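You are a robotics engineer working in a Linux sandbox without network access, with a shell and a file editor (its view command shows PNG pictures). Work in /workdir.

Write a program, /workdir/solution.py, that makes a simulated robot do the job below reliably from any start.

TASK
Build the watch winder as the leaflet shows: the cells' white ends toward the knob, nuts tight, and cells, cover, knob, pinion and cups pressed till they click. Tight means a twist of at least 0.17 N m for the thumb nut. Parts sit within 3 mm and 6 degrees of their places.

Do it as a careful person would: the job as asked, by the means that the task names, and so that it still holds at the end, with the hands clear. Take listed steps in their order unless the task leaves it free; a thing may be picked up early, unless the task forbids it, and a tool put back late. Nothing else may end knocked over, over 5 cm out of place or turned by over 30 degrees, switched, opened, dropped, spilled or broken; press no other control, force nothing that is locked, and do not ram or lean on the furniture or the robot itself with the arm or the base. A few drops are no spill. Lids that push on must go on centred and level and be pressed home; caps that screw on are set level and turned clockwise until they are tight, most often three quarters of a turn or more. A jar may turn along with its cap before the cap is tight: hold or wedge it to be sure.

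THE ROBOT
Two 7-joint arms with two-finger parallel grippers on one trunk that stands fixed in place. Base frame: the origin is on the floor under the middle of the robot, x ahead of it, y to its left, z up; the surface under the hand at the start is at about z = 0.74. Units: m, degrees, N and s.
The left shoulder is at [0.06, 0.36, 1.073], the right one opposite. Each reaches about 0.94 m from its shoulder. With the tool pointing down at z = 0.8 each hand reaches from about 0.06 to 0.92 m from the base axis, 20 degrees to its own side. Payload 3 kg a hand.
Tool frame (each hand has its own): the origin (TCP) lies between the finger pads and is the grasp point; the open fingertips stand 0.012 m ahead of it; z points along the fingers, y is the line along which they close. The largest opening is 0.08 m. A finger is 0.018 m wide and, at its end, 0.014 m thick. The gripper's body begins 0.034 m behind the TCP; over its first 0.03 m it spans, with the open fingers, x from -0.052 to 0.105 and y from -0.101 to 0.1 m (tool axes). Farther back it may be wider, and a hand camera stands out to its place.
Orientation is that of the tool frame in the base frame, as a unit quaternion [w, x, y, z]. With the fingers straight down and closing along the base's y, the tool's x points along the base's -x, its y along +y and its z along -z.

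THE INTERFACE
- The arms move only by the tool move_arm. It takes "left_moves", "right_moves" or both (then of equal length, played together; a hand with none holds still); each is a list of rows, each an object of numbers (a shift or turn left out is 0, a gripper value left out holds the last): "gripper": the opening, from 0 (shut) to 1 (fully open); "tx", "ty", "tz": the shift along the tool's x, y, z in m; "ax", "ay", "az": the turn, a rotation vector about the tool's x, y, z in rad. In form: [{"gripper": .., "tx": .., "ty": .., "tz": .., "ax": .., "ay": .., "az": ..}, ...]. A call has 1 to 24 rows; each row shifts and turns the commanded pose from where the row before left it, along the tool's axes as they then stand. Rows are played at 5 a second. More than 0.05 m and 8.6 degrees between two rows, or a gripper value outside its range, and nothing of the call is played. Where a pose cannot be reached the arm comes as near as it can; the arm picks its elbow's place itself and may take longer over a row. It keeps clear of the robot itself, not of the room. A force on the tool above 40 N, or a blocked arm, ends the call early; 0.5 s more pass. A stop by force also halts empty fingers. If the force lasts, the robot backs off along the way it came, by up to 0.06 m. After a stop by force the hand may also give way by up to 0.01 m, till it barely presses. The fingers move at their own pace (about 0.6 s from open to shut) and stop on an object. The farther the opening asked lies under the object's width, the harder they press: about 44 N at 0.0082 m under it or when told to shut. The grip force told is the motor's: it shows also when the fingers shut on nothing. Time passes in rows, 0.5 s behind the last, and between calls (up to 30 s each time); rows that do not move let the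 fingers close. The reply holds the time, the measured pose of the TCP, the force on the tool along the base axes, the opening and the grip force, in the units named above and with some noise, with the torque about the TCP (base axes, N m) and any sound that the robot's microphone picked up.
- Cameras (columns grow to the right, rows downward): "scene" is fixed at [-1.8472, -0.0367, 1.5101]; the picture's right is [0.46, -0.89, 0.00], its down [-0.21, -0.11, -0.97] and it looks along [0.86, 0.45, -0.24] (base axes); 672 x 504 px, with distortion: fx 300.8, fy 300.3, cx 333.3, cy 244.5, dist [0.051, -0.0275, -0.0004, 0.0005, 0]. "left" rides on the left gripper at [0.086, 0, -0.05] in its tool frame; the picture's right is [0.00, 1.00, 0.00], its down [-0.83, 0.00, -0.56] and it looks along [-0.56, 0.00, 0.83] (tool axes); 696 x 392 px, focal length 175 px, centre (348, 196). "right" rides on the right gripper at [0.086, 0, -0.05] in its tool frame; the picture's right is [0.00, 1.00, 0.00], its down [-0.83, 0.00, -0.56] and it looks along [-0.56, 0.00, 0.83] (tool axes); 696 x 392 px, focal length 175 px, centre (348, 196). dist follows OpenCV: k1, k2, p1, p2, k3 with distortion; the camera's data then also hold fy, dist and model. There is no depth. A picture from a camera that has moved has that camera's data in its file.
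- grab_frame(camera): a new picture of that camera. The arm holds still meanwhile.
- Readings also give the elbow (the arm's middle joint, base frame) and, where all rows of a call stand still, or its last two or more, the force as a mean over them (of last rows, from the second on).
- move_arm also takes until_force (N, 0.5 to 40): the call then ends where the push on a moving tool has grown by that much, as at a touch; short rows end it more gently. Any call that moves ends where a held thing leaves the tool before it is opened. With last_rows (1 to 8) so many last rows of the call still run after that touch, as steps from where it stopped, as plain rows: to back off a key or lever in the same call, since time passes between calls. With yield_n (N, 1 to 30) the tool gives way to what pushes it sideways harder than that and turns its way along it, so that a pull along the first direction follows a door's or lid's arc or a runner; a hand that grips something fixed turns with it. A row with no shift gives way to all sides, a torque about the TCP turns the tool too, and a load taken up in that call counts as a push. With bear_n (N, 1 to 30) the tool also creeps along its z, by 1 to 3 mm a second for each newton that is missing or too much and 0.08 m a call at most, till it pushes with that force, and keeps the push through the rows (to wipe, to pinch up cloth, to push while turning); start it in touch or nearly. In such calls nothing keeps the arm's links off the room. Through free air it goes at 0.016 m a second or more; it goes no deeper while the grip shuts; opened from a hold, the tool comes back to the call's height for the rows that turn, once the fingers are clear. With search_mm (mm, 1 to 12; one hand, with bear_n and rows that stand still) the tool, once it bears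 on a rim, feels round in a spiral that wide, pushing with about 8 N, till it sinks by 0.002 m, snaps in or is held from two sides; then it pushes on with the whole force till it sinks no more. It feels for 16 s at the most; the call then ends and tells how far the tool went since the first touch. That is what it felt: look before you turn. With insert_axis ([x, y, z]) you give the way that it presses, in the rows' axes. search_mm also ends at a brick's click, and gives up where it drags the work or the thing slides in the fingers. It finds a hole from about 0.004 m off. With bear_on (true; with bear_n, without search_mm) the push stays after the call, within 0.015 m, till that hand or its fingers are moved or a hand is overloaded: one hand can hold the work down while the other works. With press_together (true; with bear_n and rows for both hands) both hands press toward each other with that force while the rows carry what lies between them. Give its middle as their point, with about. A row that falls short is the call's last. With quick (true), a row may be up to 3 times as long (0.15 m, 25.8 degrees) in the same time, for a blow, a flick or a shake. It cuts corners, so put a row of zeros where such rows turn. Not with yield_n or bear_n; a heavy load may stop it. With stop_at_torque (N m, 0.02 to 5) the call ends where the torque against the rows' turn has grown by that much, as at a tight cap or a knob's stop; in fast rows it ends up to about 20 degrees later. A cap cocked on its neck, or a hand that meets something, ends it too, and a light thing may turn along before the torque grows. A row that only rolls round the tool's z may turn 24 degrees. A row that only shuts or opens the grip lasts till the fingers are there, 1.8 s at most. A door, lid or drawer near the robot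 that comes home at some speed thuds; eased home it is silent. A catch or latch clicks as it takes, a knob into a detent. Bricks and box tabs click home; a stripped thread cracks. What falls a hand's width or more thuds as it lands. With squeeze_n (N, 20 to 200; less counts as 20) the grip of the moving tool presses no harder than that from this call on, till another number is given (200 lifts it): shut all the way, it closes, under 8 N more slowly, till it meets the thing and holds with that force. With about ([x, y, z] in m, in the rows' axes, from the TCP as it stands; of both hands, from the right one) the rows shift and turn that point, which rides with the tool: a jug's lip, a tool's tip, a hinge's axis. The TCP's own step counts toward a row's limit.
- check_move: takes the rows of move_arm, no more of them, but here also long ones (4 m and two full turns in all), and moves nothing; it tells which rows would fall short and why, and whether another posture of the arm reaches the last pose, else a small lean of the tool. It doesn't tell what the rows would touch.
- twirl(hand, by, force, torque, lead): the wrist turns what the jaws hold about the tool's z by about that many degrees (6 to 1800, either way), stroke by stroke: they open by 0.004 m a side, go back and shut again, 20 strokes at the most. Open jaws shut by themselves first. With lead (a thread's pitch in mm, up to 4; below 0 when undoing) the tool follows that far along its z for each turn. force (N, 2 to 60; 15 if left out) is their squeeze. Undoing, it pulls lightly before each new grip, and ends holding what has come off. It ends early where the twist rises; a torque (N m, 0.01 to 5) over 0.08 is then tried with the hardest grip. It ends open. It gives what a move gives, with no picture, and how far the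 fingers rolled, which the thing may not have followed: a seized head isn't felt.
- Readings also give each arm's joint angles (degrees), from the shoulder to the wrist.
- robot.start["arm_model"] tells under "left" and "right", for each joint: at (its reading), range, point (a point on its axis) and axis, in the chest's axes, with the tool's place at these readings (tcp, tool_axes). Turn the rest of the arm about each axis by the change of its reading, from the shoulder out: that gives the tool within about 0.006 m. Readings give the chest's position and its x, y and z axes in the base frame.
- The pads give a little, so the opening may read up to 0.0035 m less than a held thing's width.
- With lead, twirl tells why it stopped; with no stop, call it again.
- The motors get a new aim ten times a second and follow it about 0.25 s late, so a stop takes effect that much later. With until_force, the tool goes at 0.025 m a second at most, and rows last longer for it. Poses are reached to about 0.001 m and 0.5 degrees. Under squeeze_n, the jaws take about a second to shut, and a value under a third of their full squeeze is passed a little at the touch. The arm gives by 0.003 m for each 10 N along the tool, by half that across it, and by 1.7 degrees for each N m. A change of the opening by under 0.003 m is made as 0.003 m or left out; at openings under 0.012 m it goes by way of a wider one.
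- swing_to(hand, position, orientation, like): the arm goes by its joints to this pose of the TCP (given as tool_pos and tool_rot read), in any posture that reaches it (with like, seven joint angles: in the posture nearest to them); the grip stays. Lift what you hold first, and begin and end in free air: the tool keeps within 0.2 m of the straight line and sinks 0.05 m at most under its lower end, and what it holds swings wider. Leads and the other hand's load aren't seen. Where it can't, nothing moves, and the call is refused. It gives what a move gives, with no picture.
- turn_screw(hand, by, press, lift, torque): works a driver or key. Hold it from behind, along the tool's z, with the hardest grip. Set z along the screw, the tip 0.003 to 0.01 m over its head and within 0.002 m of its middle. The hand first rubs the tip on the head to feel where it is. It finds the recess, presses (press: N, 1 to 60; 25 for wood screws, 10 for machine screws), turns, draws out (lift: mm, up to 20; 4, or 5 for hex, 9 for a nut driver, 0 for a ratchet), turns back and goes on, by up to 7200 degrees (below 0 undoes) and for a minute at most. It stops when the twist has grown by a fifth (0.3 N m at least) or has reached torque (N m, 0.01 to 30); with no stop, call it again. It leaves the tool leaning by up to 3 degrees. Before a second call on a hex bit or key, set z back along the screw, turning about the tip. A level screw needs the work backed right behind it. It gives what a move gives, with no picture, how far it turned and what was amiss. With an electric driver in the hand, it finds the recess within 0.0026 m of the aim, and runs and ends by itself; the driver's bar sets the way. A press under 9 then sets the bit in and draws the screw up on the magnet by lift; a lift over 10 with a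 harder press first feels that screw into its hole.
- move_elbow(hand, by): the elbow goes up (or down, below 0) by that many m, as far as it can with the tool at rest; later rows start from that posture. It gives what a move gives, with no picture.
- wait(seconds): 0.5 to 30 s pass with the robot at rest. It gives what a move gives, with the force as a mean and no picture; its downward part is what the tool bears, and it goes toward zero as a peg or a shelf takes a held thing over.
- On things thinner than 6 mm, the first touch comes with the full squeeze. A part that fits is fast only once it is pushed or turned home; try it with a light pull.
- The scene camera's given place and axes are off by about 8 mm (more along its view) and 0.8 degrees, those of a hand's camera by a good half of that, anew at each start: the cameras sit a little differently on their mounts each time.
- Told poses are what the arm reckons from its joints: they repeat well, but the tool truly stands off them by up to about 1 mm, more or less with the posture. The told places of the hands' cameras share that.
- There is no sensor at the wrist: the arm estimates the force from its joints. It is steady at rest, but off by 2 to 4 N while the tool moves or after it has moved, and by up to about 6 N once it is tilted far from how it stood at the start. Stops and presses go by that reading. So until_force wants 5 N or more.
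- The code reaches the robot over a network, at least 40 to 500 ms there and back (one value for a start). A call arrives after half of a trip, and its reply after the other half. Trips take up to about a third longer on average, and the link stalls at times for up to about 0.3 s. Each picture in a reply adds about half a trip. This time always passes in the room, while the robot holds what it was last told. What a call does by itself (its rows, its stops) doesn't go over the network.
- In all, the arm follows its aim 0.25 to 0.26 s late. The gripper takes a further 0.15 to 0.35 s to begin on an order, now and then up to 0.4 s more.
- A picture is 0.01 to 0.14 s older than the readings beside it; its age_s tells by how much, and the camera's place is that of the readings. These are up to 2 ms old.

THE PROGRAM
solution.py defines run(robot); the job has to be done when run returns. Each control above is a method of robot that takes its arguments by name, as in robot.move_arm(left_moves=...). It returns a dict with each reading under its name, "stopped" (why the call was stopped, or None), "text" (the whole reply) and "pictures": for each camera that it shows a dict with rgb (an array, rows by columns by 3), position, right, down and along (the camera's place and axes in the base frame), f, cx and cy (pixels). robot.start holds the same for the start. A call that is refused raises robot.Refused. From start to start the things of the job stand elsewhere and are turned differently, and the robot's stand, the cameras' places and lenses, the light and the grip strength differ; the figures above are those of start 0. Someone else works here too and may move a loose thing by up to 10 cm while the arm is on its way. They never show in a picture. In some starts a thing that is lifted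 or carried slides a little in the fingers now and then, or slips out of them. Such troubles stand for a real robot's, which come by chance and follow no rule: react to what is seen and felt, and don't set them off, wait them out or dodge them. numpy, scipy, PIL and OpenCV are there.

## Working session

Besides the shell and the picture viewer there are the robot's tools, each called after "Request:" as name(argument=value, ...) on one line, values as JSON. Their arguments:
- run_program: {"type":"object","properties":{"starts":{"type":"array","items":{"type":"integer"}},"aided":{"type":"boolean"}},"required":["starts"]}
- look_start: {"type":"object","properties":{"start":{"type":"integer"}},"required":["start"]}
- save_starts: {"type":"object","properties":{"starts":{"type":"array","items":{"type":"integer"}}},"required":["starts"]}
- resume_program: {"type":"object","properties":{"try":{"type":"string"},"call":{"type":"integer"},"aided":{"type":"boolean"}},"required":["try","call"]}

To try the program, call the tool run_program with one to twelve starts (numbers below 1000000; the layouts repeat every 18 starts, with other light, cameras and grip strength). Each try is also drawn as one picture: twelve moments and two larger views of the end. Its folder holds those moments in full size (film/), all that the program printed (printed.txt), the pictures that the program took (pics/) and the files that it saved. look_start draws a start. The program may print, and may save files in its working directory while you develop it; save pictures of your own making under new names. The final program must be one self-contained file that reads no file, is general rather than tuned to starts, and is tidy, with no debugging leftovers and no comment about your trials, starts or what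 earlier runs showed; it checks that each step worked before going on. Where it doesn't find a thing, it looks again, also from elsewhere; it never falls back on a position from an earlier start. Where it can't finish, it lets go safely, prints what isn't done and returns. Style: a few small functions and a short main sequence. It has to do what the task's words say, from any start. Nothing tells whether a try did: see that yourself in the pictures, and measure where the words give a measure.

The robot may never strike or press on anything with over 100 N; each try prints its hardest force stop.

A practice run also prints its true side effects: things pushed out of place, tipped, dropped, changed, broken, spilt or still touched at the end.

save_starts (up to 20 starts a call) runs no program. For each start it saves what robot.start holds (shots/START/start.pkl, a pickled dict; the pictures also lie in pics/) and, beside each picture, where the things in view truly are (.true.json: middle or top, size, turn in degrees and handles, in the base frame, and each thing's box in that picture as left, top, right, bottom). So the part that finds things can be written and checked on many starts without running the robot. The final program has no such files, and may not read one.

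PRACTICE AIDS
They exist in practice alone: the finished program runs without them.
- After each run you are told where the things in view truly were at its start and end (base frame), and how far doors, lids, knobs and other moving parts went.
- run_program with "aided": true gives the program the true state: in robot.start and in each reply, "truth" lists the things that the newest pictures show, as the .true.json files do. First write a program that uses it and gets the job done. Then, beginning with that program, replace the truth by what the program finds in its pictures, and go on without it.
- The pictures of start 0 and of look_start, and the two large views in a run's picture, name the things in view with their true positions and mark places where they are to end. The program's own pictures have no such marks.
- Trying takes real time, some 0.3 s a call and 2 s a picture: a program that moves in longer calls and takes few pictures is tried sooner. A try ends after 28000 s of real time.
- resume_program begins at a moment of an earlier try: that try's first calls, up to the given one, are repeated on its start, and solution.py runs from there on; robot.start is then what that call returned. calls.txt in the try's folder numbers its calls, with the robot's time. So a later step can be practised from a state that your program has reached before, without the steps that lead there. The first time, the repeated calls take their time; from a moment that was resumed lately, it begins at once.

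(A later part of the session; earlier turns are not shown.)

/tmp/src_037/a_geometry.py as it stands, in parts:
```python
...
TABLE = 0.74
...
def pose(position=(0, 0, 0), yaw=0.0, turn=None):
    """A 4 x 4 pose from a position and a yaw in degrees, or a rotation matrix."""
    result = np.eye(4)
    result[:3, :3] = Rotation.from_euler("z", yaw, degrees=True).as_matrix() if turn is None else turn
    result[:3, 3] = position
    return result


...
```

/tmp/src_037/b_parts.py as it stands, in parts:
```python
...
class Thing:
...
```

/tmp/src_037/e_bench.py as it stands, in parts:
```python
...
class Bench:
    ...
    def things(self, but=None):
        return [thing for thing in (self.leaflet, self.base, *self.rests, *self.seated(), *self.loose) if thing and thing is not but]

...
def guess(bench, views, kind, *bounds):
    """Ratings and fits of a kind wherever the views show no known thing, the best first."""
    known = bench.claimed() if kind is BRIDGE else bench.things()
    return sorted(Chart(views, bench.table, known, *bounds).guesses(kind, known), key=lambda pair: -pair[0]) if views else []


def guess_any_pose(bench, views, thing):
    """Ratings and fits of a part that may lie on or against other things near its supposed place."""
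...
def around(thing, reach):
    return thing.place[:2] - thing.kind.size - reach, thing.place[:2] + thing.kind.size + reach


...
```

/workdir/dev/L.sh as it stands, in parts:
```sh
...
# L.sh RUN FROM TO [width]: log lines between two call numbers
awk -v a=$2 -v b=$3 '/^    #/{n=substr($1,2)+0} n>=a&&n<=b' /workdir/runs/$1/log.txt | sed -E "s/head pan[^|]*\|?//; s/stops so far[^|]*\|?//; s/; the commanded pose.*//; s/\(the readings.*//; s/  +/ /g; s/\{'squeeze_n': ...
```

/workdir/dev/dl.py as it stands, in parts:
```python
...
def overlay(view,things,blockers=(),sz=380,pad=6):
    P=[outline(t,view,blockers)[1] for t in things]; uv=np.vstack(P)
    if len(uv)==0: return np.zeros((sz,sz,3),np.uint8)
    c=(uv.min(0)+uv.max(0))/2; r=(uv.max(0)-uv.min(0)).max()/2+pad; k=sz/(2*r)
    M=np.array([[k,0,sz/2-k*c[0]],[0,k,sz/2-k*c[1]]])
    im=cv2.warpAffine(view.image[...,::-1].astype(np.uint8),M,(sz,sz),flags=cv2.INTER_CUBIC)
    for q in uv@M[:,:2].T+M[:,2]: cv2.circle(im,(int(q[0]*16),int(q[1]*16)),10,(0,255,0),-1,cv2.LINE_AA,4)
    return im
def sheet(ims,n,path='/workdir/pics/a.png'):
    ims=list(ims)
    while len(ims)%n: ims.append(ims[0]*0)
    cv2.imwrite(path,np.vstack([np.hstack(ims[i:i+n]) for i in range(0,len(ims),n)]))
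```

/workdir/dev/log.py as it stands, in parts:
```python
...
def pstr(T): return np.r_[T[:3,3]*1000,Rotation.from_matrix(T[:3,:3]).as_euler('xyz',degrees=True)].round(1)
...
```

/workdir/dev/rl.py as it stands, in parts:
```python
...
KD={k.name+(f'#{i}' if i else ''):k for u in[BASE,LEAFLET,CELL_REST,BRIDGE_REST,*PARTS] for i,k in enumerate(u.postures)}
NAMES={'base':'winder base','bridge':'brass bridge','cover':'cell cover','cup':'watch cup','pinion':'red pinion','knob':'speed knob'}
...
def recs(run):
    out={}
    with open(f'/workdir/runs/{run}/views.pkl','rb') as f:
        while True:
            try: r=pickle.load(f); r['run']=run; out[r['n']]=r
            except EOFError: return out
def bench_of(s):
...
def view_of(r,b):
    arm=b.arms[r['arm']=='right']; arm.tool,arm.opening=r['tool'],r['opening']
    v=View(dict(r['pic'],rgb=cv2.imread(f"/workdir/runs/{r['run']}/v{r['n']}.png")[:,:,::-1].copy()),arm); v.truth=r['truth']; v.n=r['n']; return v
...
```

Request:
run_program(starts=[136,137,138,139,140,141,142,143,144,145,146,147], aided=true)

```text
start 136: the program ran to its end; ended at 1204 s after 831 calls; force stops 0; side effects: none; picture: runs/038_start136/film.png
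truly, at the start (base frame, m): winder base middle [0.525, -0.13, 0.775], turned -90.0 degrees; motor middle [0.44, 0.158, 0.759], turned -88.0 degrees; small gear middle [0.679, 0.021, 0.747], turned 136.0 degrees; small gear middle [0.436, 0.236, 0.747], turned 153.0 degrees; large gear middle [0.563, 0.089, 0.756], turned 127.0 degrees; spacer middle [0.687, -0.107, 0.754], turned 174.0 degrees; gold watch middle [0.544, -0.446, 0.758], turned 170.0 degrees; silver watch middle [0.548, -0.311, 0.758], turned -26.0 degrees; cell middle [0.519, 0.236, 0.747], turned -172.0 degrees; cell middle [0.486, 0.074, 0.747], turned 102.0 degrees; cell cover middle [0.632, 0.282, 0.75], turned 18.0 degrees; red pinion middle [0.413, 0.003, 0.747], turned -63.0 degrees; thumb nut middle [0.433, -0.099, 0.747], turned 167.0 degrees; watch cup middle [0.664, -0.381, 0.754], turned 113.0 degrees; thumb nut middle [0.461, -0.345, 0.747], turned -149.0 degrees; watch cup middle [0.701, -0.185, 0.754], turned -96.0 degrees
truly, at the end (base frame, m): winder base middle [0.521, -0.129, 0.775], turned -90.0 degrees; motor middle [0.542, -0.129, 0.767], turned -90.0 degrees; small gear middle [0.541, -0.111, 0.783], turned 74.0 degrees; large gear middle [0.541, -0.077, 0.792], turned -168.0 degrees; spacer middle [0.542, -0.031, 0.776], turned 138.0 degrees; small gear middle [0.541, -0.147, 0.783], turned 122.0 degrees; large gear middle [0.541, -0.181, 0.792], turned 113.0 degrees; spacer middle [0.542, -0.227, 0.776], turned -127.0 degrees; brass bridge middle [0.542, -0.13, 0.794], turned -90.0 degrees; gold watch middle [0.541, -0.077, 0.83], turned -90.0 degrees; silver watch middle [0.54, -0.181, 0.83], turned -90.0 degrees; cell cover middle [0.483, -0.129, 0.773], turned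 -90.0 degrees; red pinion middle [0.542, -0.129, 0.782], turned -63.0 degrees; thumb nut middle [0.541, -0.227, 0.803], turned -141.0 degrees; watch cup middle [0.541, -0.181, 0.813], turned 158.0 degrees; thumb nut middle [0.541, -0.031, 0.803], turned -119.0 degrees
The watch winder is built.

start 137: the program ran to its end; ended at 1415 s after 848 calls; force stops 0; side effects: none; picture: runs/038_start137/film.png
truly, at the start (base frame, m): winder base middle [0.632, -0.061, 0.775], turned -83.0 degrees; motor middle [0.694, 0.097, 0.759], turned -108.0 degrees; small gear middle [0.505, 0.017, 0.747], turned -132.0 degrees; spacer middle [0.511, 0.337, 0.754], turned -23.0 degrees; small gear middle [0.533, 0.179, 0.747], turned 24.0 degrees; large gear middle [0.469, 0.281, 0.756], turned 98.0 degrees; brass bridge middle [0.416, -0.102, 0.757], turned -68.0 degrees; gold watch middle [0.523, -0.372, 0.758], turned -49.0 degrees; silver watch middle [0.632, -0.337, 0.758], turned -143.0 degrees; cell middle [0.685, 0.159, 0.747], turned -4.0 degrees; cell middle [0.531, -0.121, 0.747], turned 73.0 degrees; cell cover middle [0.635, 0.34, 0.75], turned 65.0 degrees; red pinion middle [0.583, 0.166, 0.747], turned 126.0 degrees; watch cup middle [0.691, -0.239, 0.754], turned 3.0 degrees; watch cup middle [0.694, -0.503, 0.754], turned -144.0 degrees; speed knob middle [0.466, -0.274, 0.748], turned 133.0 degrees
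truly, at the end (base frame, m): winder base middle [0.631, -0.061, 0.775], turned -83.0 degrees; motor middle [0.652, -0.058, 0.767], turned -82.0 degrees; small gear middle [0.653, -0.076, 0.783], turned -125.0 degrees; large gear middle [0.645, -0.007, 0.792], turned 98.0 degrees; spacer middle [0.639, 0.039, 0.776], turned -62.0 degrees; small gear middle [0.649, -0.041, 0.783], turned 0.0 degrees; large gear middle [0.658, -0.111, 0.792], turned 74.0 degrees; spacer middle [0.664, -0.156, 0.776], turned 166.0 degrees; brass bridge middle [0.651, -0.058, 0.794], turned -83.0 degrees; gold watch middle [0.644, -0.008, 0.83], turned -82.0 degrees; silver watch middle [0.658, -0.111, 0.83], turned -84.0 degrees; cell cover middle [0.594, -0.066, 0.773], turned 97.0 degrees; red pinion middle [0.652, -0.058, 0.782], turned 105.0 degrees; thumb nut middle [0.664, -0.156, 0.803], turned -111.0 degrees; watch cup middle [0.645, -0.007, 0.813], turned -36.0 degrees; thumb nut middle [0.639, 0.038, 0.803], turned 141.0 degrees
The watch winder is built.

start 138: the program ran to its end; ended at 1664 s after 1087 calls; force stops 0; side effects: none; picture: runs/038_start138/film.png
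truly, at the start (base frame, m): winder base middle [0.664, -0.072, 0.775], turned 95.0 degrees; motor middle [0.827, -0.029, 0.759], turned 68.0 degrees; small gear middle [0.552, 0.035, 0.747], turned -84.0 degrees; large gear middle [0.852, 0.223, 0.756], turned -151.0 degrees; spacer middle [0.6, 0.351, 0.754], turned 81.0 degrees; small gear middle [0.72, 0.26, 0.747], turned -26.0 degrees; large gear middle [0.796, 0.406, 0.756], turned -58.0 degrees; spacer middle [0.641, 0.44, 0.754], turned -98.0 degrees; brass bridge middle [0.495, -0.095, 0.757], turned -89.0 degrees; gold watch middle [0.488, -0.256, 0.758], turned -92.0 degrees; silver watch middle [0.692, -0.318, 0.758], turned -136.0 degrees; cell middle [0.642, 0.156, 0.747], turned 91.0 degrees; cell middle [0.705, 0.207, 0.747], turned 175.0 degrees; cell cover middle [0.579, 0.287, 0.75], turned -25.0 degrees; red pinion middle [0.49, 0.093, 0.747], turned 21.0 degrees; thumb nut middle [0.792, -0.416, 0.747], turned 140.0 degrees
truly, at the end (base frame, m): winder base middle [0.663, -0.072, 0.775], turned 95.0 degrees; motor middle [0.643, -0.074, 0.767], turned 95.0 degrees; large gear middle [0.648, -0.126, 0.792], turned -146.0 degrees; spacer middle [0.635, 0.024, 0.776], turned 42.0 degrees; large gear middle [0.639, -0.022, 0.792], turned -85.0 degrees; spacer middle [0.652, -0.172, 0.776], turned -128.0 degrees; brass bridge middle [0.643, -0.074, 0.794], turned -85.0 degrees; gold watch middle [0.649, -0.126, 0.83], turned 95.0 degrees; silver watch middle [0.638, -0.023, 0.83], turned 95.0 degrees; cell cover middle [0.701, -0.069, 0.773], turned -85.0 degrees; thumb nut middle [0.652, -0.171, 0.803], turned 173.0 degrees; watch cup middle [0.639, -0.022, 0.813], turned 34.0 degrees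; thumb nut middle [0.634, 0.024, 0.803], turned 167.0 degrees; watch cup middle [0.648, -0.126, 0.813], turned -128.0 degrees
Attempt 1: the motor slipped out of the fingers.
Attempt 1: the silver watch slipped out of the fingers.
Attempt 2: the silver watch slipped out of the fingers.
The watch winder is built.

start 139: the program ran to its end; ended at 2596 s after 1463 calls; force stops 0; side effects: none; picture: runs/038_start139/film.png
truly, at the start (base frame, m): winder base middle [0.761, 0.02, 0.775], turned -33.0 degrees; motor middle [0.822, -0.131, 0.759], turned 77.0 degrees; small gear middle [0.737, 0.351, 0.747], turned -116.0 degrees; large gear middle [0.765, 0.25, 0.756], turned -41.0 degrees; spacer middle [0.807, 0.173, 0.754], turned 85.0 degrees; small gear middle [0.67, 0.432, 0.747], turned 112.0 degrees; large gear middle [0.885, 0.385, 0.756], turned -111.0 degrees; spacer middle [0.856, 0.224, 0.754], turned 45.0 degrees; brass bridge middle [0.585, -0.019, 0.757], turned -88.0 degrees; gold watch middle [0.786, -0.282, 0.758], turned 130.0 degrees; silver watch middle [0.892, -0.198, 0.758], turned 99.0 degrees; cell middle [0.549, 0.329, 0.747], turned -70.0 degrees; cell middle [0.677, 0.233, 0.747], turned -121.0 degrees; cell cover middle [0.789, 0.496, 0.75], turned 27.0 degrees; red pinion middle [0.529, 0.211, 0.747], turned 158.0 degrees; thumb nut middle [0.615, -0.157, 0.747], turned -73.0 degrees
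truly, at the end (base frame, m): winder base middle [0.722, 0.018, 0.775], turned -70.0 degrees; motor middle [0.741, 0.024, 0.767], turned 110.0 degrees; small gear middle [0.735, 0.041, 0.783], turned -140.0 degrees; large gear middle [0.758, -0.024, 0.792], turned -22.0 degrees; spacer middle [0.774, -0.068, 0.776], turned 101.0 degrees; large gear middle [0.723, 0.073, 0.792], turned -142.0 degrees; spacer middle [0.708, 0.117, 0.776], turned 65.0 degrees; brass bridge middle [0.741, 0.024, 0.794], turned -70.0 degrees; gold watch middle [0.724, 0.073, 0.83], turned -71.0 degrees; silver watch middle [0.758, -0.025, 0.83], turned -71.0 degrees; cell cover middle [0.686, 0.005, 0.773], turned -70.0 degrees; thumb nut middle [0.774, -0.068, 0.803], turned -44.0 degrees; watch cup middle [0.723, 0.073, 0.813], turned 110.0 degrees; thumb nut middle [0.708, 0.117, 0.803], turned -16.0 degrees; watch cup middle [0.758, -0.024, 0.813], turned 114.0 degrees; speed knob middle [0.715, -0.076, 0.77], turned 52.0 degrees
Attempt 1: the cell is not where it was.
Attempt 1: the silver watch slipped out of the fingers.
Attempt 2: no hand can bring the silver watch nearer.
Attempt 3: no hand can bring the silver watch nearer.
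Attempt 4: the silver watch slipped out of the fingers.
The watch winder is built.

start 140: the program ran to its end; ended at 1429 s after 972 calls; force stops 0; side effects: none; picture: runs/038_start140/film.png
truly, at the start (base frame, m): winder base middle [0.71, 0.005, 0.775], turned -88.0 degrees; motor middle [0.607, 0.374, 0.759], turned 110.0 degrees; small gear middle [0.666, 0.502, 0.747], turned 20.0 degrees; large gear middle [0.83, 0.179, 0.756], turned 76.0 degrees; spacer middle [0.748, 0.285, 0.754], turned 83.0 degrees; small gear middle [0.814, 0.123, 0.747], turned -162.0 degrees; large gear middle [0.881, 0.052, 0.756], turned 146.0 degrees; spacer middle [0.578, 0.479, 0.754], turned 63.0 degrees; brass bridge middle [0.577, 0.044, 0.757], turned -101.0 degrees; gold watch middle [0.883, -0.165, 0.758], turned 174.0 degrees; silver watch middle [0.783, -0.214, 0.758], turned -50.0 degrees; cell middle [0.894, 0.306, 0.747], turned -121.0 degrees; cell middle [0.543, 0.354, 0.747], turned 17.0 degrees; cell cover middle [0.706, 0.374, 0.75], turned 158.0 degrees; red pinion middle [0.82, 0.31, 0.747], turned 71.0 degrees; thumb nut middle [0.734, -0.319, 0.747], turned 5.0 degrees
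truly, at the end (base frame, m): winder base middle [0.709, 0.005, 0.775], turned -88.0 degrees; motor middle [0.729, 0.006, 0.767], turned 92.0 degrees; small gear middle [0.73, -0.012, 0.783], turned -37.0 degrees; large gear middle [0.727, 0.058, 0.792], turned 94.0 degrees; spacer middle [0.734, -0.092, 0.776], turned 83.0 degrees; large gear middle [0.732, -0.046, 0.792], turned -2.0 degrees; spacer middle [0.725, 0.104, 0.776], turned 6.0 degrees; brass bridge middle [0.73, 0.006, 0.794], turned -88.0 degrees; gold watch middle [0.728, 0.058, 0.83], turned -88.0 degrees; silver watch middle [0.731, -0.046, 0.83], turned -87.0 degrees; cell cover middle [0.671, 0.004, 0.773], turned 92.0 degrees; red pinion middle [0.729, 0.006, 0.782], turned 27.0 degrees; thumb nut middle [0.725, 0.104, 0.803], turned 25.0 degrees; watch cup middle [0.727, 0.058, 0.813], turned 2.0 degrees; thumb nut middle [0.733, -0.092, 0.803], turned -74.0 degrees; watch cup middle [0.732, -0.046, 0.813], turned -35.0 degrees
The watch winder is built.

start 141: the program ran to its end; ended at 1423 s after 829 calls; force stops 0; side effects: none; picture: runs/038_start141/film.png
truly, at the start (base frame, m): winder base middle [0.617, 0.059, 0.775], turned -5.0 degrees; motor middle [0.611, 0.173, 0.759], turned 124.0 degrees; small gear middle [0.487, 0.289, 0.747], turned 20.0 degrees; large gear middle [0.737, 0.334, 0.756], turned 150.0 degrees; spacer middle [0.727, 0.166, 0.754], turned -23.0 degrees; small gear middle [0.661, 0.244, 0.747], turned 99.0 degrees; large gear middle [0.661, 0.471, 0.756], turned 25.0 degrees; spacer middle [0.407, 0.288, 0.754], turned -171.0 degrees; brass bridge middle [0.397, 0.001, 0.757], turned -86.0 degrees; gold watch middle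 [0.629, -0.102, 0.758], turned -119.0 degrees; silver watch middle [0.692, -0.402, 0.758], turned 46.0 degrees; cell middle [0.686, 0.185, 0.747], turned 74.0 degrees; cell middle [0.552, 0.217, 0.747], turned -28.0 degrees; cell cover middle [0.512, 0.403, 0.75], turned 38.0 degrees; red pinion middle [0.49, 0.188, 0.747], turned 64.0 degrees; thumb nut middle [0.452, -0.26, 0.747], turned 93.0 degrees
truly, at the end (base frame, m): winder base middle [0.615, 0.059, 0.775], turned -4.0 degrees; motor middle [0.616, 0.078, 0.767], turned 176.0 degrees; small gear middle [0.599, 0.08, 0.783], turned 75.0 degrees; large gear middle [0.565, 0.083, 0.792], turned -171.0 degrees; spacer middle [0.714, 0.071, 0.776], turned 106.0 degrees; small gear middle [0.634, 0.077, 0.783], turned 154.0 degrees; large gear middle [0.668, 0.075, 0.792], turned 50.0 degrees; spacer middle [0.519, 0.087, 0.776], turned -116.0 degrees; brass bridge middle [0.617, 0.079, 0.794], turned -5.0 degrees; gold watch middle [0.565, 0.082, 0.83], turned -5.0 degrees; silver watch middle [0.668, 0.074, 0.83], turned -4.0 degrees; cell cover middle [0.612, 0.021, 0.773], turned -5.0 degrees; red pinion middle [0.616, 0.078, 0.782], turned 121.0 degrees; thumb nut middle [0.714, 0.071, 0.803], turned 168.0 degrees; watch cup middle [0.668, 0.075, 0.813], turned 53.0 degrees; thumb nut middle [0.519, 0.086, 0.803], turned -166.0 degrees
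The watch winder is built.

start 142: the program ran to its end; ended at 1636 s after 884 calls; force stops 0; side effects: none; picture: runs/038_start142/film.png
truly, at the start (base frame, m): winder base middle [0.51, -0.115, 0.775], turned 92.0 degrees; motor middle [0.608, 0.137, 0.759], turned -22.0 degrees; small gear middle [0.329, 0.206, 0.747], turned -76.0 degrees; large gear middle [0.631, 0.353, 0.756], turned -141.0 degrees; spacer middle [0.493, 0.48, 0.754], turned 82.0 degrees; small gear middle [0.331, 0.106, 0.747], turned 28.0 degrees; large gear middle [0.625, 0.239, 0.756], turned 171.0 degrees; spacer middle [0.335, 0.278, 0.754], turned 110.0 degrees; brass bridge middle [0.374, -0.053, 0.757], turned -74.0 degrees; gold watch middle [0.586, -0.299, 0.758], turned 24.0 degrees; silver watch middle [0.636, -0.096, 0.758], turned -66.0 degrees; cell middle [0.474, 0.386, 0.747], turned -32.0 degrees; cell middle [0.462, 0.166, 0.747], turned 34.0 degrees; cell cover middle [0.506, 0.286, 0.75], turned -97.0 degrees; red pinion middle [0.406, 0.387, 0.747], turned 59.0 degrees; thumb nut middle [0.334, -0.234, 0.747], turned -1.0 degrees
truly, at the end (base frame, m): winder base middle [0.509, -0.134, 0.775], turned 83.0 degrees; motor middle [0.489, -0.132, 0.767], turned -97.0 degrees; small gear middle [0.486, -0.149, 0.783], turned -99.0 degrees; large gear middle [0.496, -0.08, 0.792], turned 166.0 degrees; small gear middle [0.491, -0.114, 0.783], turned 19.0 degrees; large gear middle [0.482, -0.183, 0.792], turned 133.0 degrees; spacer middle [0.476, -0.228, 0.776], turned 58.0 degrees; brass bridge middle [0.489, -0.131, 0.794], turned -98.0 degrees; gold watch middle [0.482, -0.183, 0.83], turned 83.0 degrees; silver watch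 middle [0.495, -0.08, 0.83], turned 83.0 degrees; cell cover middle [0.546, -0.139, 0.773], turned -97.0 degrees; red pinion middle [0.489, -0.132, 0.782], turned 7.0 degrees; thumb nut middle [0.476, -0.229, 0.803], turned -29.0 degrees; watch cup middle [0.496, -0.08, 0.813], turned 136.0 degrees; thumb nut middle [0.501, -0.034, 0.803], turned 156.0 degrees; watch cup middle [0.482, -0.183, 0.813], turned 71.0 degrees
The watch winder is built.

start 143: the program ran to its end; ended at 1685 s after 976 calls; force stops 0; side effects: none; picture: runs/038_start143/film.png
truly, at the start (base frame, m): winder base middle [0.787, -0.193, 0.775], turned -80.0 degrees; motor middle [0.923, 0.169, 0.759], turned -122.0 degrees; small gear middle [0.623, -0.095, 0.747], turned -120.0 degrees; large gear middle [0.835, 0.108, 0.756], turned 41.0 degrees; spacer middle [0.669, 0.202, 0.754], turned -39.0 degrees; small gear middle [0.701, 0.107, 0.747], turned 66.0 degrees; large gear middle [0.577, 0.261, 0.756], turned -73.0 degrees; spacer middle [0.619, 0.184, 0.754], turned 25.0 degrees; brass bridge middle [0.53, -0.113, 0.757], turned -90.0 degrees; gold watch middle [0.553, -0.524, 0.758], turned -42.0 degrees; silver watch middle [0.785, -0.545, 0.758], turned -177.0 degrees; cell middle [0.528, 0.207, 0.747], turned 7.0 degrees; cell middle [0.708, -0.002, 0.747], turned -11.0 degrees; cell cover middle [0.744, 0.303, 0.75], turned 46.0 degrees; red pinion middle [0.493, 0.281, 0.747], turned -10.0 degrees; thumb nut middle [0.583, -0.31, 0.747], turned 170.0 degrees
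truly, at the end (base frame, m): winder base middle [0.784, -0.196, 0.775], turned -78.0 degrees; motor middle [0.804, -0.192, 0.767], turned -78.0 degrees; spacer middle [0.784, -0.096, 0.776], turned -28.0 degrees; large gear middle [0.794, -0.141, 0.792], turned -62.0 degrees; brass bridge middle [0.804, -0.192, 0.794], turned -78.0 degrees; gold watch middle [0.794, -0.142, 0.83], turned -78.0 degrees; cell cover middle [0.747, -0.204, 0.773], turned 102.0 degrees; thumb nut middle [0.824, -0.288, 0.803], turned -149.0 degrees; thumb nut middle [0.784, -0.096, 0.803], turned -143.0 degrees; watch cup middle [0.794, -0.141, 0.813], turned 79.0 degrees
The watch winder is built.

start 144: the program ran to its end; ended at 1427 s after 896 calls; force stops 0; side effects: none; picture: runs/038_start144/film.png
truly, at the start (base frame, m): winder base middle [0.734, -0.092, 0.775], turned -3.0 degrees; motor middle [0.567, 0.404, 0.759], turned -148.0 degrees; small gear middle [0.799, 0.18, 0.747], turned 75.0 degrees; large gear middle [0.615, 0.145, 0.756], turned 5.0 degrees; spacer middle [0.665, 0.271, 0.754], turned 48.0 degrees; small gear middle [0.485, 0.216, 0.747], turned 93.0 degrees; large gear middle [0.861, 0.376, 0.756], turned -44.0 degrees; spacer middle [0.596, 0.209, 0.754], turned -27.0 degrees; brass bridge middle [0.523, -0.037, 0.757], turned -89.0 degrees; gold watch middle [0.724, -0.333, 0.758], turned -140.0 degrees; silver watch middle [0.789, -0.22, 0.758], turned -177.0 degrees; cell middle [0.785, 0.374, 0.747], turned -129.0 degrees; cell middle [0.735, 0.134, 0.747], turned -7.0 degrees; cell cover middle [0.494, 0.376, 0.75], turned 111.0 degrees; red pinion middle [0.725, 0.202, 0.747], turned -119.0 degrees; thumb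 nut middle [0.831, -0.283, 0.747], turned -54.0 degrees
truly, at the end (base frame, m): winder base middle [0.686, -0.111, 0.775], turned -3.0 degrees; motor middle [0.687, -0.092, 0.767], turned 177.0 degrees; large gear middle [0.739, -0.095, 0.792], turned -87.0 degrees; spacer middle [0.589, -0.085, 0.776], turned 103.0 degrees; small gear middle [0.705, -0.093, 0.783], turned 150.0 degrees; large gear middle [0.636, -0.088, 0.792], turned 32.0 degrees; spacer middle [0.785, -0.097, 0.776], turned -120.0 degrees; brass bridge middle [0.688, -0.091, 0.794], turned 176.0 degrees; gold watch middle [0.636, -0.089, 0.83], turned -4.0 degrees; silver watch middle [0.739, -0.095, 0.83], turned -4.0 degrees; cell cover middle [0.684, -0.149, 0.773], turned -3.0 degrees; red pinion middle [0.687, -0.092, 0.782], turned -63.0 degrees; thumb nut middle [0.59, -0.086, 0.803], turned -121.0 degrees; watch cup middle [0.739, -0.095, 0.813], turned 117.0 degrees; thumb nut middle [0.785, -0.097, 0.803], turned -96.0 degrees; watch cup middle [0.636, -0.088, 0.813], turned 31.0 degrees
The watch winder is built.

start 145: the program ran to its end; ended at 1384 s after 857 calls; force stops 0; side effects: none; picture: runs/038_start145/film.png
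truly, at the start (base frame, m): winder base middle [0.656, -0.024, 0.775], turned -98.0 degrees; motor middle [0.596, 0.284, 0.759], turned -85.0 degrees; small gear middle [0.616, 0.157, 0.747], turned 136.0 degrees; large gear middle [0.81, 0.112, 0.756], turned 15.0 degrees; spacer middle [0.477, 0.098, 0.754], turned 154.0 degrees; small gear middle [0.576, 0.416, 0.747], turned 31.0 degrees; large gear middle [0.512, 0.41, 0.756], turned 129.0 degrees; spacer middle [0.755, 0.121, 0.754], turned -95.0 degrees; brass bridge middle [0.535, -0.03, 0.757], turned -90.0 degrees; gold watch middle [0.807, -0.05, 0.758], turned 118.0 degrees; silver watch middle [0.792, -0.252, 0.758], turned -68.0 degrees; cell middle [0.679, 0.382, 0.747], turned 10.0 degrees; cell middle [0.54, 0.327, 0.747], turned -11.0 degrees; cell cover middle [0.706, 0.22, 0.75], turned -73.0 degrees; red pinion middle [0.649, 0.278, 0.747], turned 163.0 degrees; thumb nut middle [0.831, -0.122, 0.747], turned -52.0 degrees
truly, at the end (base frame, m): winder base middle [0.655, -0.025, 0.775], turned -98.0 degrees; motor middle [0.675, -0.028, 0.767], turned -98.0 degrees; small gear middle [0.673, -0.045, 0.783], turned 101.0 degrees; large gear middle [0.683, 0.024, 0.792], turned 8.0 degrees; spacer middle [0.662, -0.125, 0.776], turned 147.0 degrees; small gear middle [0.678, -0.01, 0.783], turned -24.0 degrees; large gear middle [0.668, -0.079, 0.792], turned 82.0 degrees; brass bridge middle [0.676, -0.027, 0.794], turned -98.0 degrees; gold watch middle [0.683, 0.024, 0.83], turned -96.0 degrees; silver watch middle [0.668, -0.079, 0.83], turned -98.0 degrees; cell cover middle [0.618, -0.02, 0.773], turned -98.0 degrees; red pinion middle [0.675, -0.028, 0.782], turned 127.0 degrees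; thumb nut middle [0.689, 0.07, 0.803], turned 14.0 degrees; watch cup middle [0.683, 0.024, 0.813], turned -139.0 degrees; thumb nut middle [0.662, -0.125, 0.803], turned -128.0 degrees; watch cup middle [0.668, -0.079, 0.813], turned -161.0 degrees
The watch winder is built.

start 146: the program ran to its end; ended at 1214 s after 807 calls; force stops 0; side effects: none; picture: runs/038_start146/film.png
truly, at the start (base frame, m): winder base middle [0.612, -0.042, 0.775], turned -84.0 degrees; motor middle [0.438, 0.026, 0.759], turned -161.0 degrees; small gear middle [0.673, 0.229, 0.747], turned 69.0 degrees; large gear middle [0.758, 0.018, 0.756], turned -153.0 degrees; spacer middle [0.496, 0.406, 0.754], turned 119.0 degrees; small gear middle [0.664, 0.472, 0.747], turned 89.0 degrees; large gear middle [0.448, 0.282, 0.756], turned 53.0 degrees; spacer middle [0.629, 0.338, 0.754], turned -25.0 degrees; brass bridge middle [0.5, -0.075, 0.757], turned -88.0 degrees; gold watch middle [0.664, -0.227, 0.758], turned -22.0 degrees; silver watch middle [0.497, -0.269, 0.758], turned -152.0 degrees; cell middle [0.662, 0.291, 0.747], turned 34.0 degrees; cell middle [0.436, 0.067, 0.747], turned 0.0 degrees; cell cover middle [0.745, 0.234, 0.75], turned 84.0 degrees; red pinion middle [0.584, 0.139, 0.747], turned -163.0 degrees; thumb nut middle [0.593, -0.301, 0.747], turned 145.0 degrees
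truly, at the end (base frame, m): winder base middle [0.611, -0.042, 0.775], turned -85.0 degrees; motor middle [0.631, -0.041, 0.767], turned -85.0 degrees; small gear middle [0.63, -0.023, 0.783], turned 44.0 degrees; large gear middle [0.626, 0.011, 0.792], turned -162.0 degrees; spacer middle [0.622, 0.057, 0.776], turned 79.0 degrees; small gear middle [0.633, -0.058, 0.783], turned 34.0 degrees; large gear middle [0.635, -0.092, 0.792], turned 27.0 degrees; spacer middle [0.64, -0.138, 0.776], turned -65.0 degrees; brass bridge middle [0.631, -0.041, 0.794], turned -85.0 degrees; gold watch middle [0.626, 0.011, 0.83], turned -85.0 degrees; silver watch middle [0.635, -0.093, 0.83], turned -86.0 degrees; cell cover middle [0.573, -0.045, 0.773], turned 95.0 degrees; red pinion middle [0.631, -0.041, 0.782], turned -173.0 degrees; thumb nut middle [0.64, -0.138, 0.803], turned 177.0 degrees; watch cup middle [0.635, -0.092, 0.813], turned 174.0 degrees; thumb nut middle [0.623, 0.057, 0.803], turned 113.0 degrees
The watch winder is built.

start 147: the program ran to its end; ended at 1431 s after 935 calls; force stops 0; side effects: none; picture: runs/038_start147/film.png
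truly, at the start (base frame, m): winder base middle [0.578, -0.262, 0.775], turned -12.0 degrees; motor middle [0.318, -0.014, 0.759], turned 167.0 degrees; small gear middle [0.552, -0.088, 0.747], turned 140.0 degrees; large gear middle [0.516, 0.031, 0.756], turned -19.0 degrees; spacer middle [0.452, 0.047, 0.754], turned 54.0 degrees; small gear middle [0.465, 0.233, 0.747], turned 145.0 degrees; large gear middle [0.391, 0.174, 0.756], turned 19.0 degrees; spacer middle [0.582, 0.187, 0.754], turned -32.0 degrees; brass bridge middle [0.373, -0.18, 0.757], turned -86.0 degrees; gold watch middle [0.521, -0.576, 0.758], turned 38.0 degrees; silver watch middle [0.762, -0.459, 0.758], turned 16.0 degrees; cell middle [0.735, 0.112, 0.747], turned 111.0 degrees; cell middle [0.468, -0.143, 0.747], turned 171.0 degrees; cell cover middle [0.382, 0.331, 0.75], turned 138.0 degrees; red pinion middle [0.59, 0.12, 0.747], turned -83.0 degrees; thumb nut middle [0.523, -0.37, 0.747], turned 168.0 degrees
truly, at the end (base frame, m): winder base middle [0.574, -0.265, 0.775], turned -13.0 degrees; motor middle [0.579, -0.245, 0.767], turned -13.0 degrees; large gear middle [0.63, -0.257, 0.792], turned -122.0 degrees; spacer middle [0.674, -0.268, 0.776], turned -51.0 degrees; small gear middle [0.561, -0.242, 0.783], turned 27.0 degrees; large gear middle [0.528, -0.233, 0.792], turned -98.0 degrees; spacer middle [0.484, -0.223, 0.776], turned -135.0 degrees; brass bridge middle [0.58, -0.245, 0.794], turned 167.0 degrees; gold watch middle [0.528, -0.233, 0.83], turned -13.0 degrees; silver watch middle [0.629, -0.258, 0.83], turned -13.0 degrees; cell cover middle [0.566, -0.302, 0.773], turned -13.0 degrees; thumb nut middle [0.483, -0.223, 0.803], turned 92.0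 degrees; watch cup middle [0.63, -0.257, 0.813], turned 152.0 degrees; thumb nut middle [0.674, -0.267, 0.803], turned 73.0 degrees; watch cup middle [0.528, -0.233, 0.813], turned 115.0 degrees; speed knob middle [0.65, -0.321, 0.77], turned -126.0 degrees
Attempt 1: the fingers did not close on the cover.
Attempt 2: the left hand met something on its way down.
The watch winder is built.
```

```bash
cd /workdir/runs; f() { sed -E 's/ j \[[^]]*\]//; s/head pan[^|]*\|?//; s/stops so far[^|]*\|?//' | cut -c1-190; }; grep "SEATED.*watch" 038_start143/log.txt | f; ls 038_start143 | grep -v "^v[0-9]"; echo; sed -n '/^FIT 18/,$p' 038_start139/log.txt | grep -E "^FIT|^ [a-zA-Z]|^  [a-z!]|left the tool" | grep -v "base moved\|stock" | f; echo; sed -n '/^FIT 3 /,/^FIT 4/p' 038_start147/log.txt | grep -E "^FIT|^ [a-zA-Z]|^  [a-z!]|left the tool|TOUCH|squeeze" | grep -v "base moved\|stock" | f
```

```text
  SEATED gold watch click False agree 0.65 [-0.1 -0.3  0.3  0.4  0.  -0. ] true [-0.3 -0.1  0. ] h 37 dyaw -0 tilt 0
  SEATED silver watch click False agree 0.59 [0.2 0.4 0.5 0.3 0.2 1. ] true [0.4 0.  0. ] h 37 dyaw -0 tilt 0
calls.txt
film
film.png
log.txt
pics
printed.txt
solution.py
states.txt
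views.pkl

FIT 18 silver watch call 1010 clock 1563 real 1797
 RELOCATE silver watch [  0.   0.  32. 180. -20.  15.] w 52
 approach silver watch right [ 893.6 -197.5  740.     0.     0.     0. ] lean 20 strain [0.98 0.   0.   1.   0.  ]
  there False silver watch [ 891.5 -198.4  740.     0.     0.    99. ] agree 0.74 true [ 0.3 -0.6  0. ] h 37 dyaw 0 tilt 0
 RELOCATE silver watch [   0.    0.   32. -180.  -20. -105.] w 52
 approach silver watch right [ 891.5 -198.4  740.     0.     0.    99. ] lean 20 strain [0.84 0.   0.   1.   0.  ]
  there True silver watch [ 891.9 -198.5  740.     0.     0.    99. ] agree 0.72 true [ 0.5 -0.2  0. ] h 37 dyaw 0 tilt 0
  hold agree 0.63 [-0.3  0.8 -0.6] [-1.5  0.5 -0.5] true [-0.6  0.8 -0.3] h 37 dyaw 0 tilt 0
 set_down silver watch [ 810. -220.  740.    0.    0.   60.]
 approach silver watch right [ 810. -220.  740.    0.    0.   60.] lean 0 strain [0.52 0.   0.   0.89 0.  ]
  there True silver watch [ 809.4 -219.   740.     0.     0.    59. ] agree 0.68 true [ 0.3 -0.5  0. ] h 37 dyaw 1 tilt 0
  hold agree 0.66 [0.3 0.3 0.1] [ 0.3  2.9 -0. ] true [-0.5 -0.9 -0. ] h 37 dyaw 1 tilt 0
    #1050 1620.0 r 17 [759.3 -31.2 895.7] yaw 8.3 lean 0.0 F [-2, -1, 0] w 0.0 g 28.1  stopped in row 17 (right hand): the held thing left the tool; the commanded pose is now the measured on
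  !fit: the silver watch slipped out of the fingers
  straighten right
  straighten left
 INSPECT 1085 1145 silver watch [758.7 -31.3] -> silver watch#1 [825.9 -22.9 740.    0.    0.   -7. ] true [-62.9 -29.   85. ] h 39 dyaw -31 tilt 1
FIT 18 silver watch call 1145 clock 1867 real 2027
  !fit: no hand can bring the silver watch nearer
  straighten right
  straighten right
  straighten right
 INSPECT 1185 1242 silver watch [758.7 -31.3] -> silver watch#1 [ 831.1  -21.8  740.     0.     0.  -119.6] true [ 54.3 -50.9  85. ] h 39 dyaw 82 tilt 1
FIT 18 silver watch call 1242 clock 2126 real 2245
  !fit: no hand can bring the silver watch nearer
  straighten left
  straighten right
  straighten right
 INSPECT 1283 1305 silver watch [758.7 -31.3] -> silver watch [759.7 -43.5 826.1   1.4   0.1 -51.2] true [ 0.6 -0.1 -1.1] h 39 dyaw 13 tilt 1
FIT 18 silver watch call 1305 clock 2294 real 2397
 RELOCATE silver watch [  0.   0.  30. 180.   0. -90.] w 52
 approach silver watch right [759.7 -43.5 826.1   1.4   0.1 -51.2] lean 1 strain [0.21 0.   0.   0.86 0.  ]
  there False silver watch [759.9 -43.5 826.1   1.4  -0.2 -38.2] agree 0.73 true [ 0.4 -0.3 -1.1] h 39 dyaw 0 tilt 1
 RELOCATE silver watch [  0.   0.  30. 180.   0. -90.] w 52
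 approach silver watch right [759.9 -43.5 826.1   1.4  -0.2 -38.2] lean 1 strain [0.12 0.   0.   0.86 0.  ]
  there True silver watch [759.7 -43.8 826.1   1.4  -0.2 -38.2] agree 0.63 true [ 0.3  0.  -1.1] h 39 dyaw 0 tilt 1
  hold agree 0.52 [-0.1  0.8  0.3] [-1.   1.3  0. ] true [ 0.6 -0.9 -0.8] h 38 dyaw 0 tilt 1
 set_down silver watch [ 780. -160.  740.    0.    0.  -30.]
 INSPECT 1328 1340 silver watch [ 780. -160.] -> silver watch [ 780.5 -160.2  740.     0.     0.     0. ] true [ 0.5 -0.8  0. ] h 37 dyaw -28 tilt 0
 approach silver watch right [ 780.5 -160.2  740.     0.     0.     0. ] lean 0 strain [0.29 0.   0.   0.83 0.  ]
  there False silver watch [ 780.9 -159.3  740.     0.     0.   -28. ] agree 0.66 true [ 0.9 -1.4  0. ] h 37 dyaw 0 tilt 0
 approach silver watch right [ 780.9 -159.3  740.     0.     0.   -28. ] lean 0 strain [0.21 0.   0.   0.83 0.  ]
  there True silver watch [ 781.1 -159.4  740.     0.     0.   -28. ] agree 0.48 true [ 0.6 -1.5  0. ] h 37 dyaw 0 tilt 0
  hold agree 0.65 [-0.1  0.2  0.3] [0.1 0.9 0. ] true [ 0.7 -1.3 -0.1] h 37 dyaw 0 tilt 0
    #1377 2437.4 r 2 [ 781.3 -160.   853.3] yaw 91.6 lean 0.0 F [-2, -1, 2] w 16.2 g 0.0  stopped in row 2 (right hand): the held thing left the tool; the commanded pose is now the measured 
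  !fit: the silver watch slipped out of the fingers
  straighten right
 INSPECT 1417 1429 silver watch [ 781.3 -159.5] -> silver watch [ 794.4 -157.7  740.     0.     0.     0. ] true [-0.4 -0.3  0. ] h 37 dyaw -31 tilt 0
FIT 18 silver watch call 1429 clock 2542 real 2572
 approach silver watch right [ 794.4 -157.7  740.     0.     0.     0. ] lean 0 strain [0.29 0.   0.   0.88 0.  ]
  there False silver watch [ 794.1 -156.5  740.     0.     0.   -31. ] agree 0.59 true [ 0.7 -1.3  0. ] h 37 dyaw 0 tilt 0
 approach silver watch right [ 794.1 -156.5  740.     0.     0.   -31. ] lean 0 strain [0.19 0.   0.   0.88 0.  ]
  there True silver watch [ 793.2 -157.1  740.     0.     0.   -31. ] agree 0.64 true [ 1.2 -0.4  0. ] h 37 dyaw 0 tilt 0
  hold agree 0.69 [-0.4  0.4 -0. ] [ 0.5  2.4 -0. ] true [ 0.  -0.6 -0.3] h 38 dyaw -0 tilt 0
  hold agree 0.63 [-0.2 -0.2  0.2] [ 0.7  1.4 -0. ] true [0.6 0.1 0.1] h 37 dyaw 0 tilt 0
  press() h -0.0 off [0.4 0.4] click False

FIT 3 cover call 194 clock 298 real 333
 RELOCATE cover [  0.   0.  20. 180.   0.  -0.] w 28
 approach cover left [381.8 330.  740.    0.    0.  137.7] lean 0 strain [0.05 0.56 0.   0.88 0.  ]
  there True cover [381.9 329.7 740.    0.    0.  137.6] agree 0.90 true [ 0.8 -1.   0. ] h 21 dyaw 0 tilt 0
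    #204 314.3 l 1{'squeeze_n': 200} [382.1 329.7 759.8] yaw -42.5 lean 0.2 F [0, -2, 2] w 0.0 g 24.7 
    #205 315.5 l 1{'squeeze_n': 200} [382.1 329.7 759.8] yaw -42.5 lean 0.2 F [0, -2, 2] w 6.1 g 0.0 
  !relocate: the fingers did not close on the cover
  !fit: the fingers did not close on the cover
 INSPECT 235 246 cover [381.9 329.7] -> cover#3 [370.1 255.7 734.5  -1.4  -3.   45.7] true [ 2.6 -0.6  5.4] h 21 dyaw -90 tilt 0
FIT 3 cover call 246 clock 397 real 425
 RELOCATE cover#3 [  0.  -6.  23. 178. -19.  90.] w 21
 approach cover#3 left [370.1 255.7 734.5  -1.4  -3.   45.7] lean 18 strain [0.19 0.14 0.62 0.65 0.  ]
  there True cover#3 [369.1 254.7 740.    0.    0.   45.7] agree 0.43 true [ 3.7 -0.4  0. ] h 21 dyaw -90 tilt 0
    #253 422.5 l 11{'until_force': 8} [374.1 251.1 775.1] yaw -44.7 lean 19.4 F [0, -2, 2] w 30.7 g 0.1  stopped in row 10 (left hand): TOUCH
  !relocate: the left hand met something on its way down
  !fit: the left hand met something on its way down
  straighten left
 INSPECT 282 296 cover#3 [369.1 254.7] -> cover [371.2 257.7 740.4   0.9   0.  135.4] true [-1.1 -0.1 -0.4] h 21 dyaw 1 tilt 0
FIT 3 cover call 296 clock 513 real 531
 approach cover right [371.2 257.7 740.4   0.9   0.  135.4] lean 1 strain [0.18 0.   0.04 0.61 0.99]
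  there True cover [371.5 257.4 740.4   0.9   0.  135.7] agree 0.95 true [-0.7 -0.1 -0.4] h 21 dyaw 0 tilt 0
    #311 546.8 r 1{'squeeze_n': 200} [372.  257.3 760.3] yaw 135.7 lean 0.8 F [1, 0, 1] w 27.5 g 32.3 
  hold agree 0.86 [-0.2  0.   0. ] [ 0.8 -0.6  0. ] true [-0.4  0.4 -0.6] h 21 dyaw 0 tilt 0
  hold agree 0.79 [-0.4 -0.2 -0.1] [ 0.1 -0.5  0.1] true [-0.1 -0.5 -0.7] h 22 dyaw 0 tilt 1
    #325 565.3 r 12{'until_force': 6} [ 570.2 -299.3  796. ] yaw -12.5 lean 0.2 F [1, -1, 0] w 27.5 g 32.3  stopped in row 4 (right hand): TOUCH
  press() h 14.1 off [ 0.1 -0.3] click False
  wiggle(3,) h 0.8 off [-4.4 -3. ] click False
    #327 585.3 r 9{'until_force': 24} [ 566.  -302.   780.6] yaw -13.2 lean 0.6 F [0, 0, 1] w 27.5 g 31.9  heard: snap | stopped in row 7 (right hand): TOUCH
  press(24,) h -1.3 off [0.3 0. ] click True
    #328 586.8 r 1{'squeeze_n': 200} [ 566.  -302.   780.6] yaw -13.1 lean 0.5 F [0, 1, 0] w 34.6 g 0.0 
FIT 4 motor call 329 clock 588 real 610
```

```bash
cd /workdir/dev; cat > i1.py <<'E'
# i1.py RUN FROM TO kindname : redo an inspect offline, print the best fits per group of views
from rl import *
run,a,z,name=sys.argv[1],int(sys.argv[2]),int(sys.argv[3]),sys.argv[4]
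R=recs(run); ns=[n for n in R if a<n<=z]; b=bench_of(R[ns[0]]['state']); b.loose=[t for t in b.loose if t.kind.upright is not KD[name]]
V=[view_of(R[n],b) for n in ns]
for v in V: print(v.n,v.arm.name,pstr(v.tool).round())
tr=[t for v in V for t in v.truth if t['name']==NAMES.get(name,name)]; print(tr[0]['centre'],tr[0]['yaw'],tr[0]['tilt'])
place=Thing(KD[name],pose((float(sys.argv[5])/1000,float(sys.argv[6])/1000,TABLE)))
views=V[:int(sys.argv[7]) if len(sys.argv)>7 else 3]
F=guess(b,views,KD[name],*around(place,0.045))
for r,t in F[:6]: print('guess %.0f'%r,KD[name].postures.index(t.kind),pstr(t.pose).round(1))
G=sorted(guess_any_pose(b,views,place),key=lambda p:-p[0])
for r,t in G[:4]: print('any %.0f'%r,KD[name].postures.index(t.kind),pstr(t.pose).round(1))
sheet([overlay(v,[x[0][1]],b.things(),330,30) for x in (F,G) if x for v in views],len(views))
E
export OMP_NUM_THREADS=1 OPENBLAS_NUM_THREADS=1; python3 i1.py 038_start139 1085 1145 "silver watch" 758.7 -31.3
```

```text
1090 right [650. -82. 850. 180.  -0. 130.]
1094 right [ 687.  -65.  849.  180.    0. -130.]
1098 right [ 650.  -82.  850. -180.   -0.  -30.]
1105 left [ 525.   17.  811. -180.   -0.  -22.]
1109 left [525.  16. 810. 180.  -0.  78.]
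1113 left [ 524.   16.  810. -180.   -0.  179.]
1118 right [ 524.  -26.  810. -180.    0.  141.]
1125 right [ 523.  -25.  810. -180.   -0. -119.]
1129 right [524. -26. 810. 180.   0. -19.]
1134 left [ 483.  277.  810. -180.   -0.    4.]
1141 left [ 483.  278.  809. -180.    0.  104.]
1145 left [ 482.  278.  810. -180.   -0. -156.]
[0.76, -0.044, 0.844] -38.0 1
guess 7 2 [826.9 -43.3 740.    0.    0.  132. ]
guess 4 2 [827.7 -42.4 740.    0.    0.  -65.5]
guess 3 1 [827.  -22.7 740.    0.    0.   -8.1]
guess 2 2 [ 827.6  -41.9  740.     0.     0.  -177.7]
guess 1 2 [823.  -36.  740.    0.    0.   16.6]
guess -0 2 [ 825.6  -41.3  740.     0.     0.  -162.3]
any 8 0 [ 759.4  -43.2  827.    -3.    -0.3 -136.1]
any 8 0 [ 759.3  -43.1  826.7   -3.8   -0.  -124.9]
any -76 2 [809.2  63.5 747.2  24.9   0.2 -42.9]
any -86 2 [786.8  46.4 764.1  23.2   0.3 -40.1]
```

View /workdir/pics/a.png

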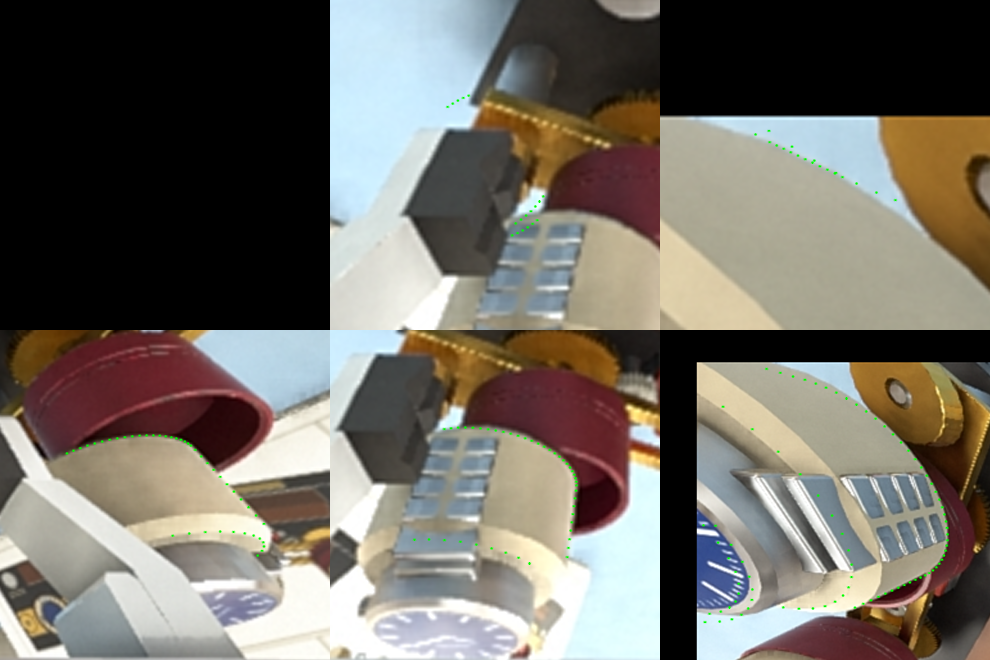

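```bash
cd /workdir/dev; export OMP_NUM_THREADS=1 OPENBLAS_NUM_THREADS=1; python3 i1.py 038_start147 235 246 "cover" 381.9 329.7
```

```text
238 left [382. 331. 810. 180.   0.  49.]
242 left [382. 330. 810. 180.   0. 149.]
246 left [ 382.  329.  811. -180.   -0. -111.]
[0.372, 0.257, 0.75] 136.0 0
guess 140 3 [370.1 255.6 734.5  -1.4  -3.   45.7]
guess 130 0 [372.3 258.5 741.9  -2.9   0.2 135.7]
guess 46 4 [374.3 260.  743.7  -0.3  14.4  45.6]
guess 27 2 [371.3 256.5 740.6  -0.3   3.2  45.6]
guess 24 1 [356.7 274.8 736.3  -3.    0.4 135.6]
guess 14 1 [385.  247.  736.4  -3.   -0.2 135.7]
any 136 0 [371.5 257.4 741.3   0.2  -0.2 -44.7]
any 135 0 [371.5 257.4 741.3  -0.3   0.2 135.3]
any 135 0 [371.5 257.4 741.3  -0.2   0.2 135.3]
any 135 0 [371.5 257.4 741.3   0.2  -0.2 -44.7]
```

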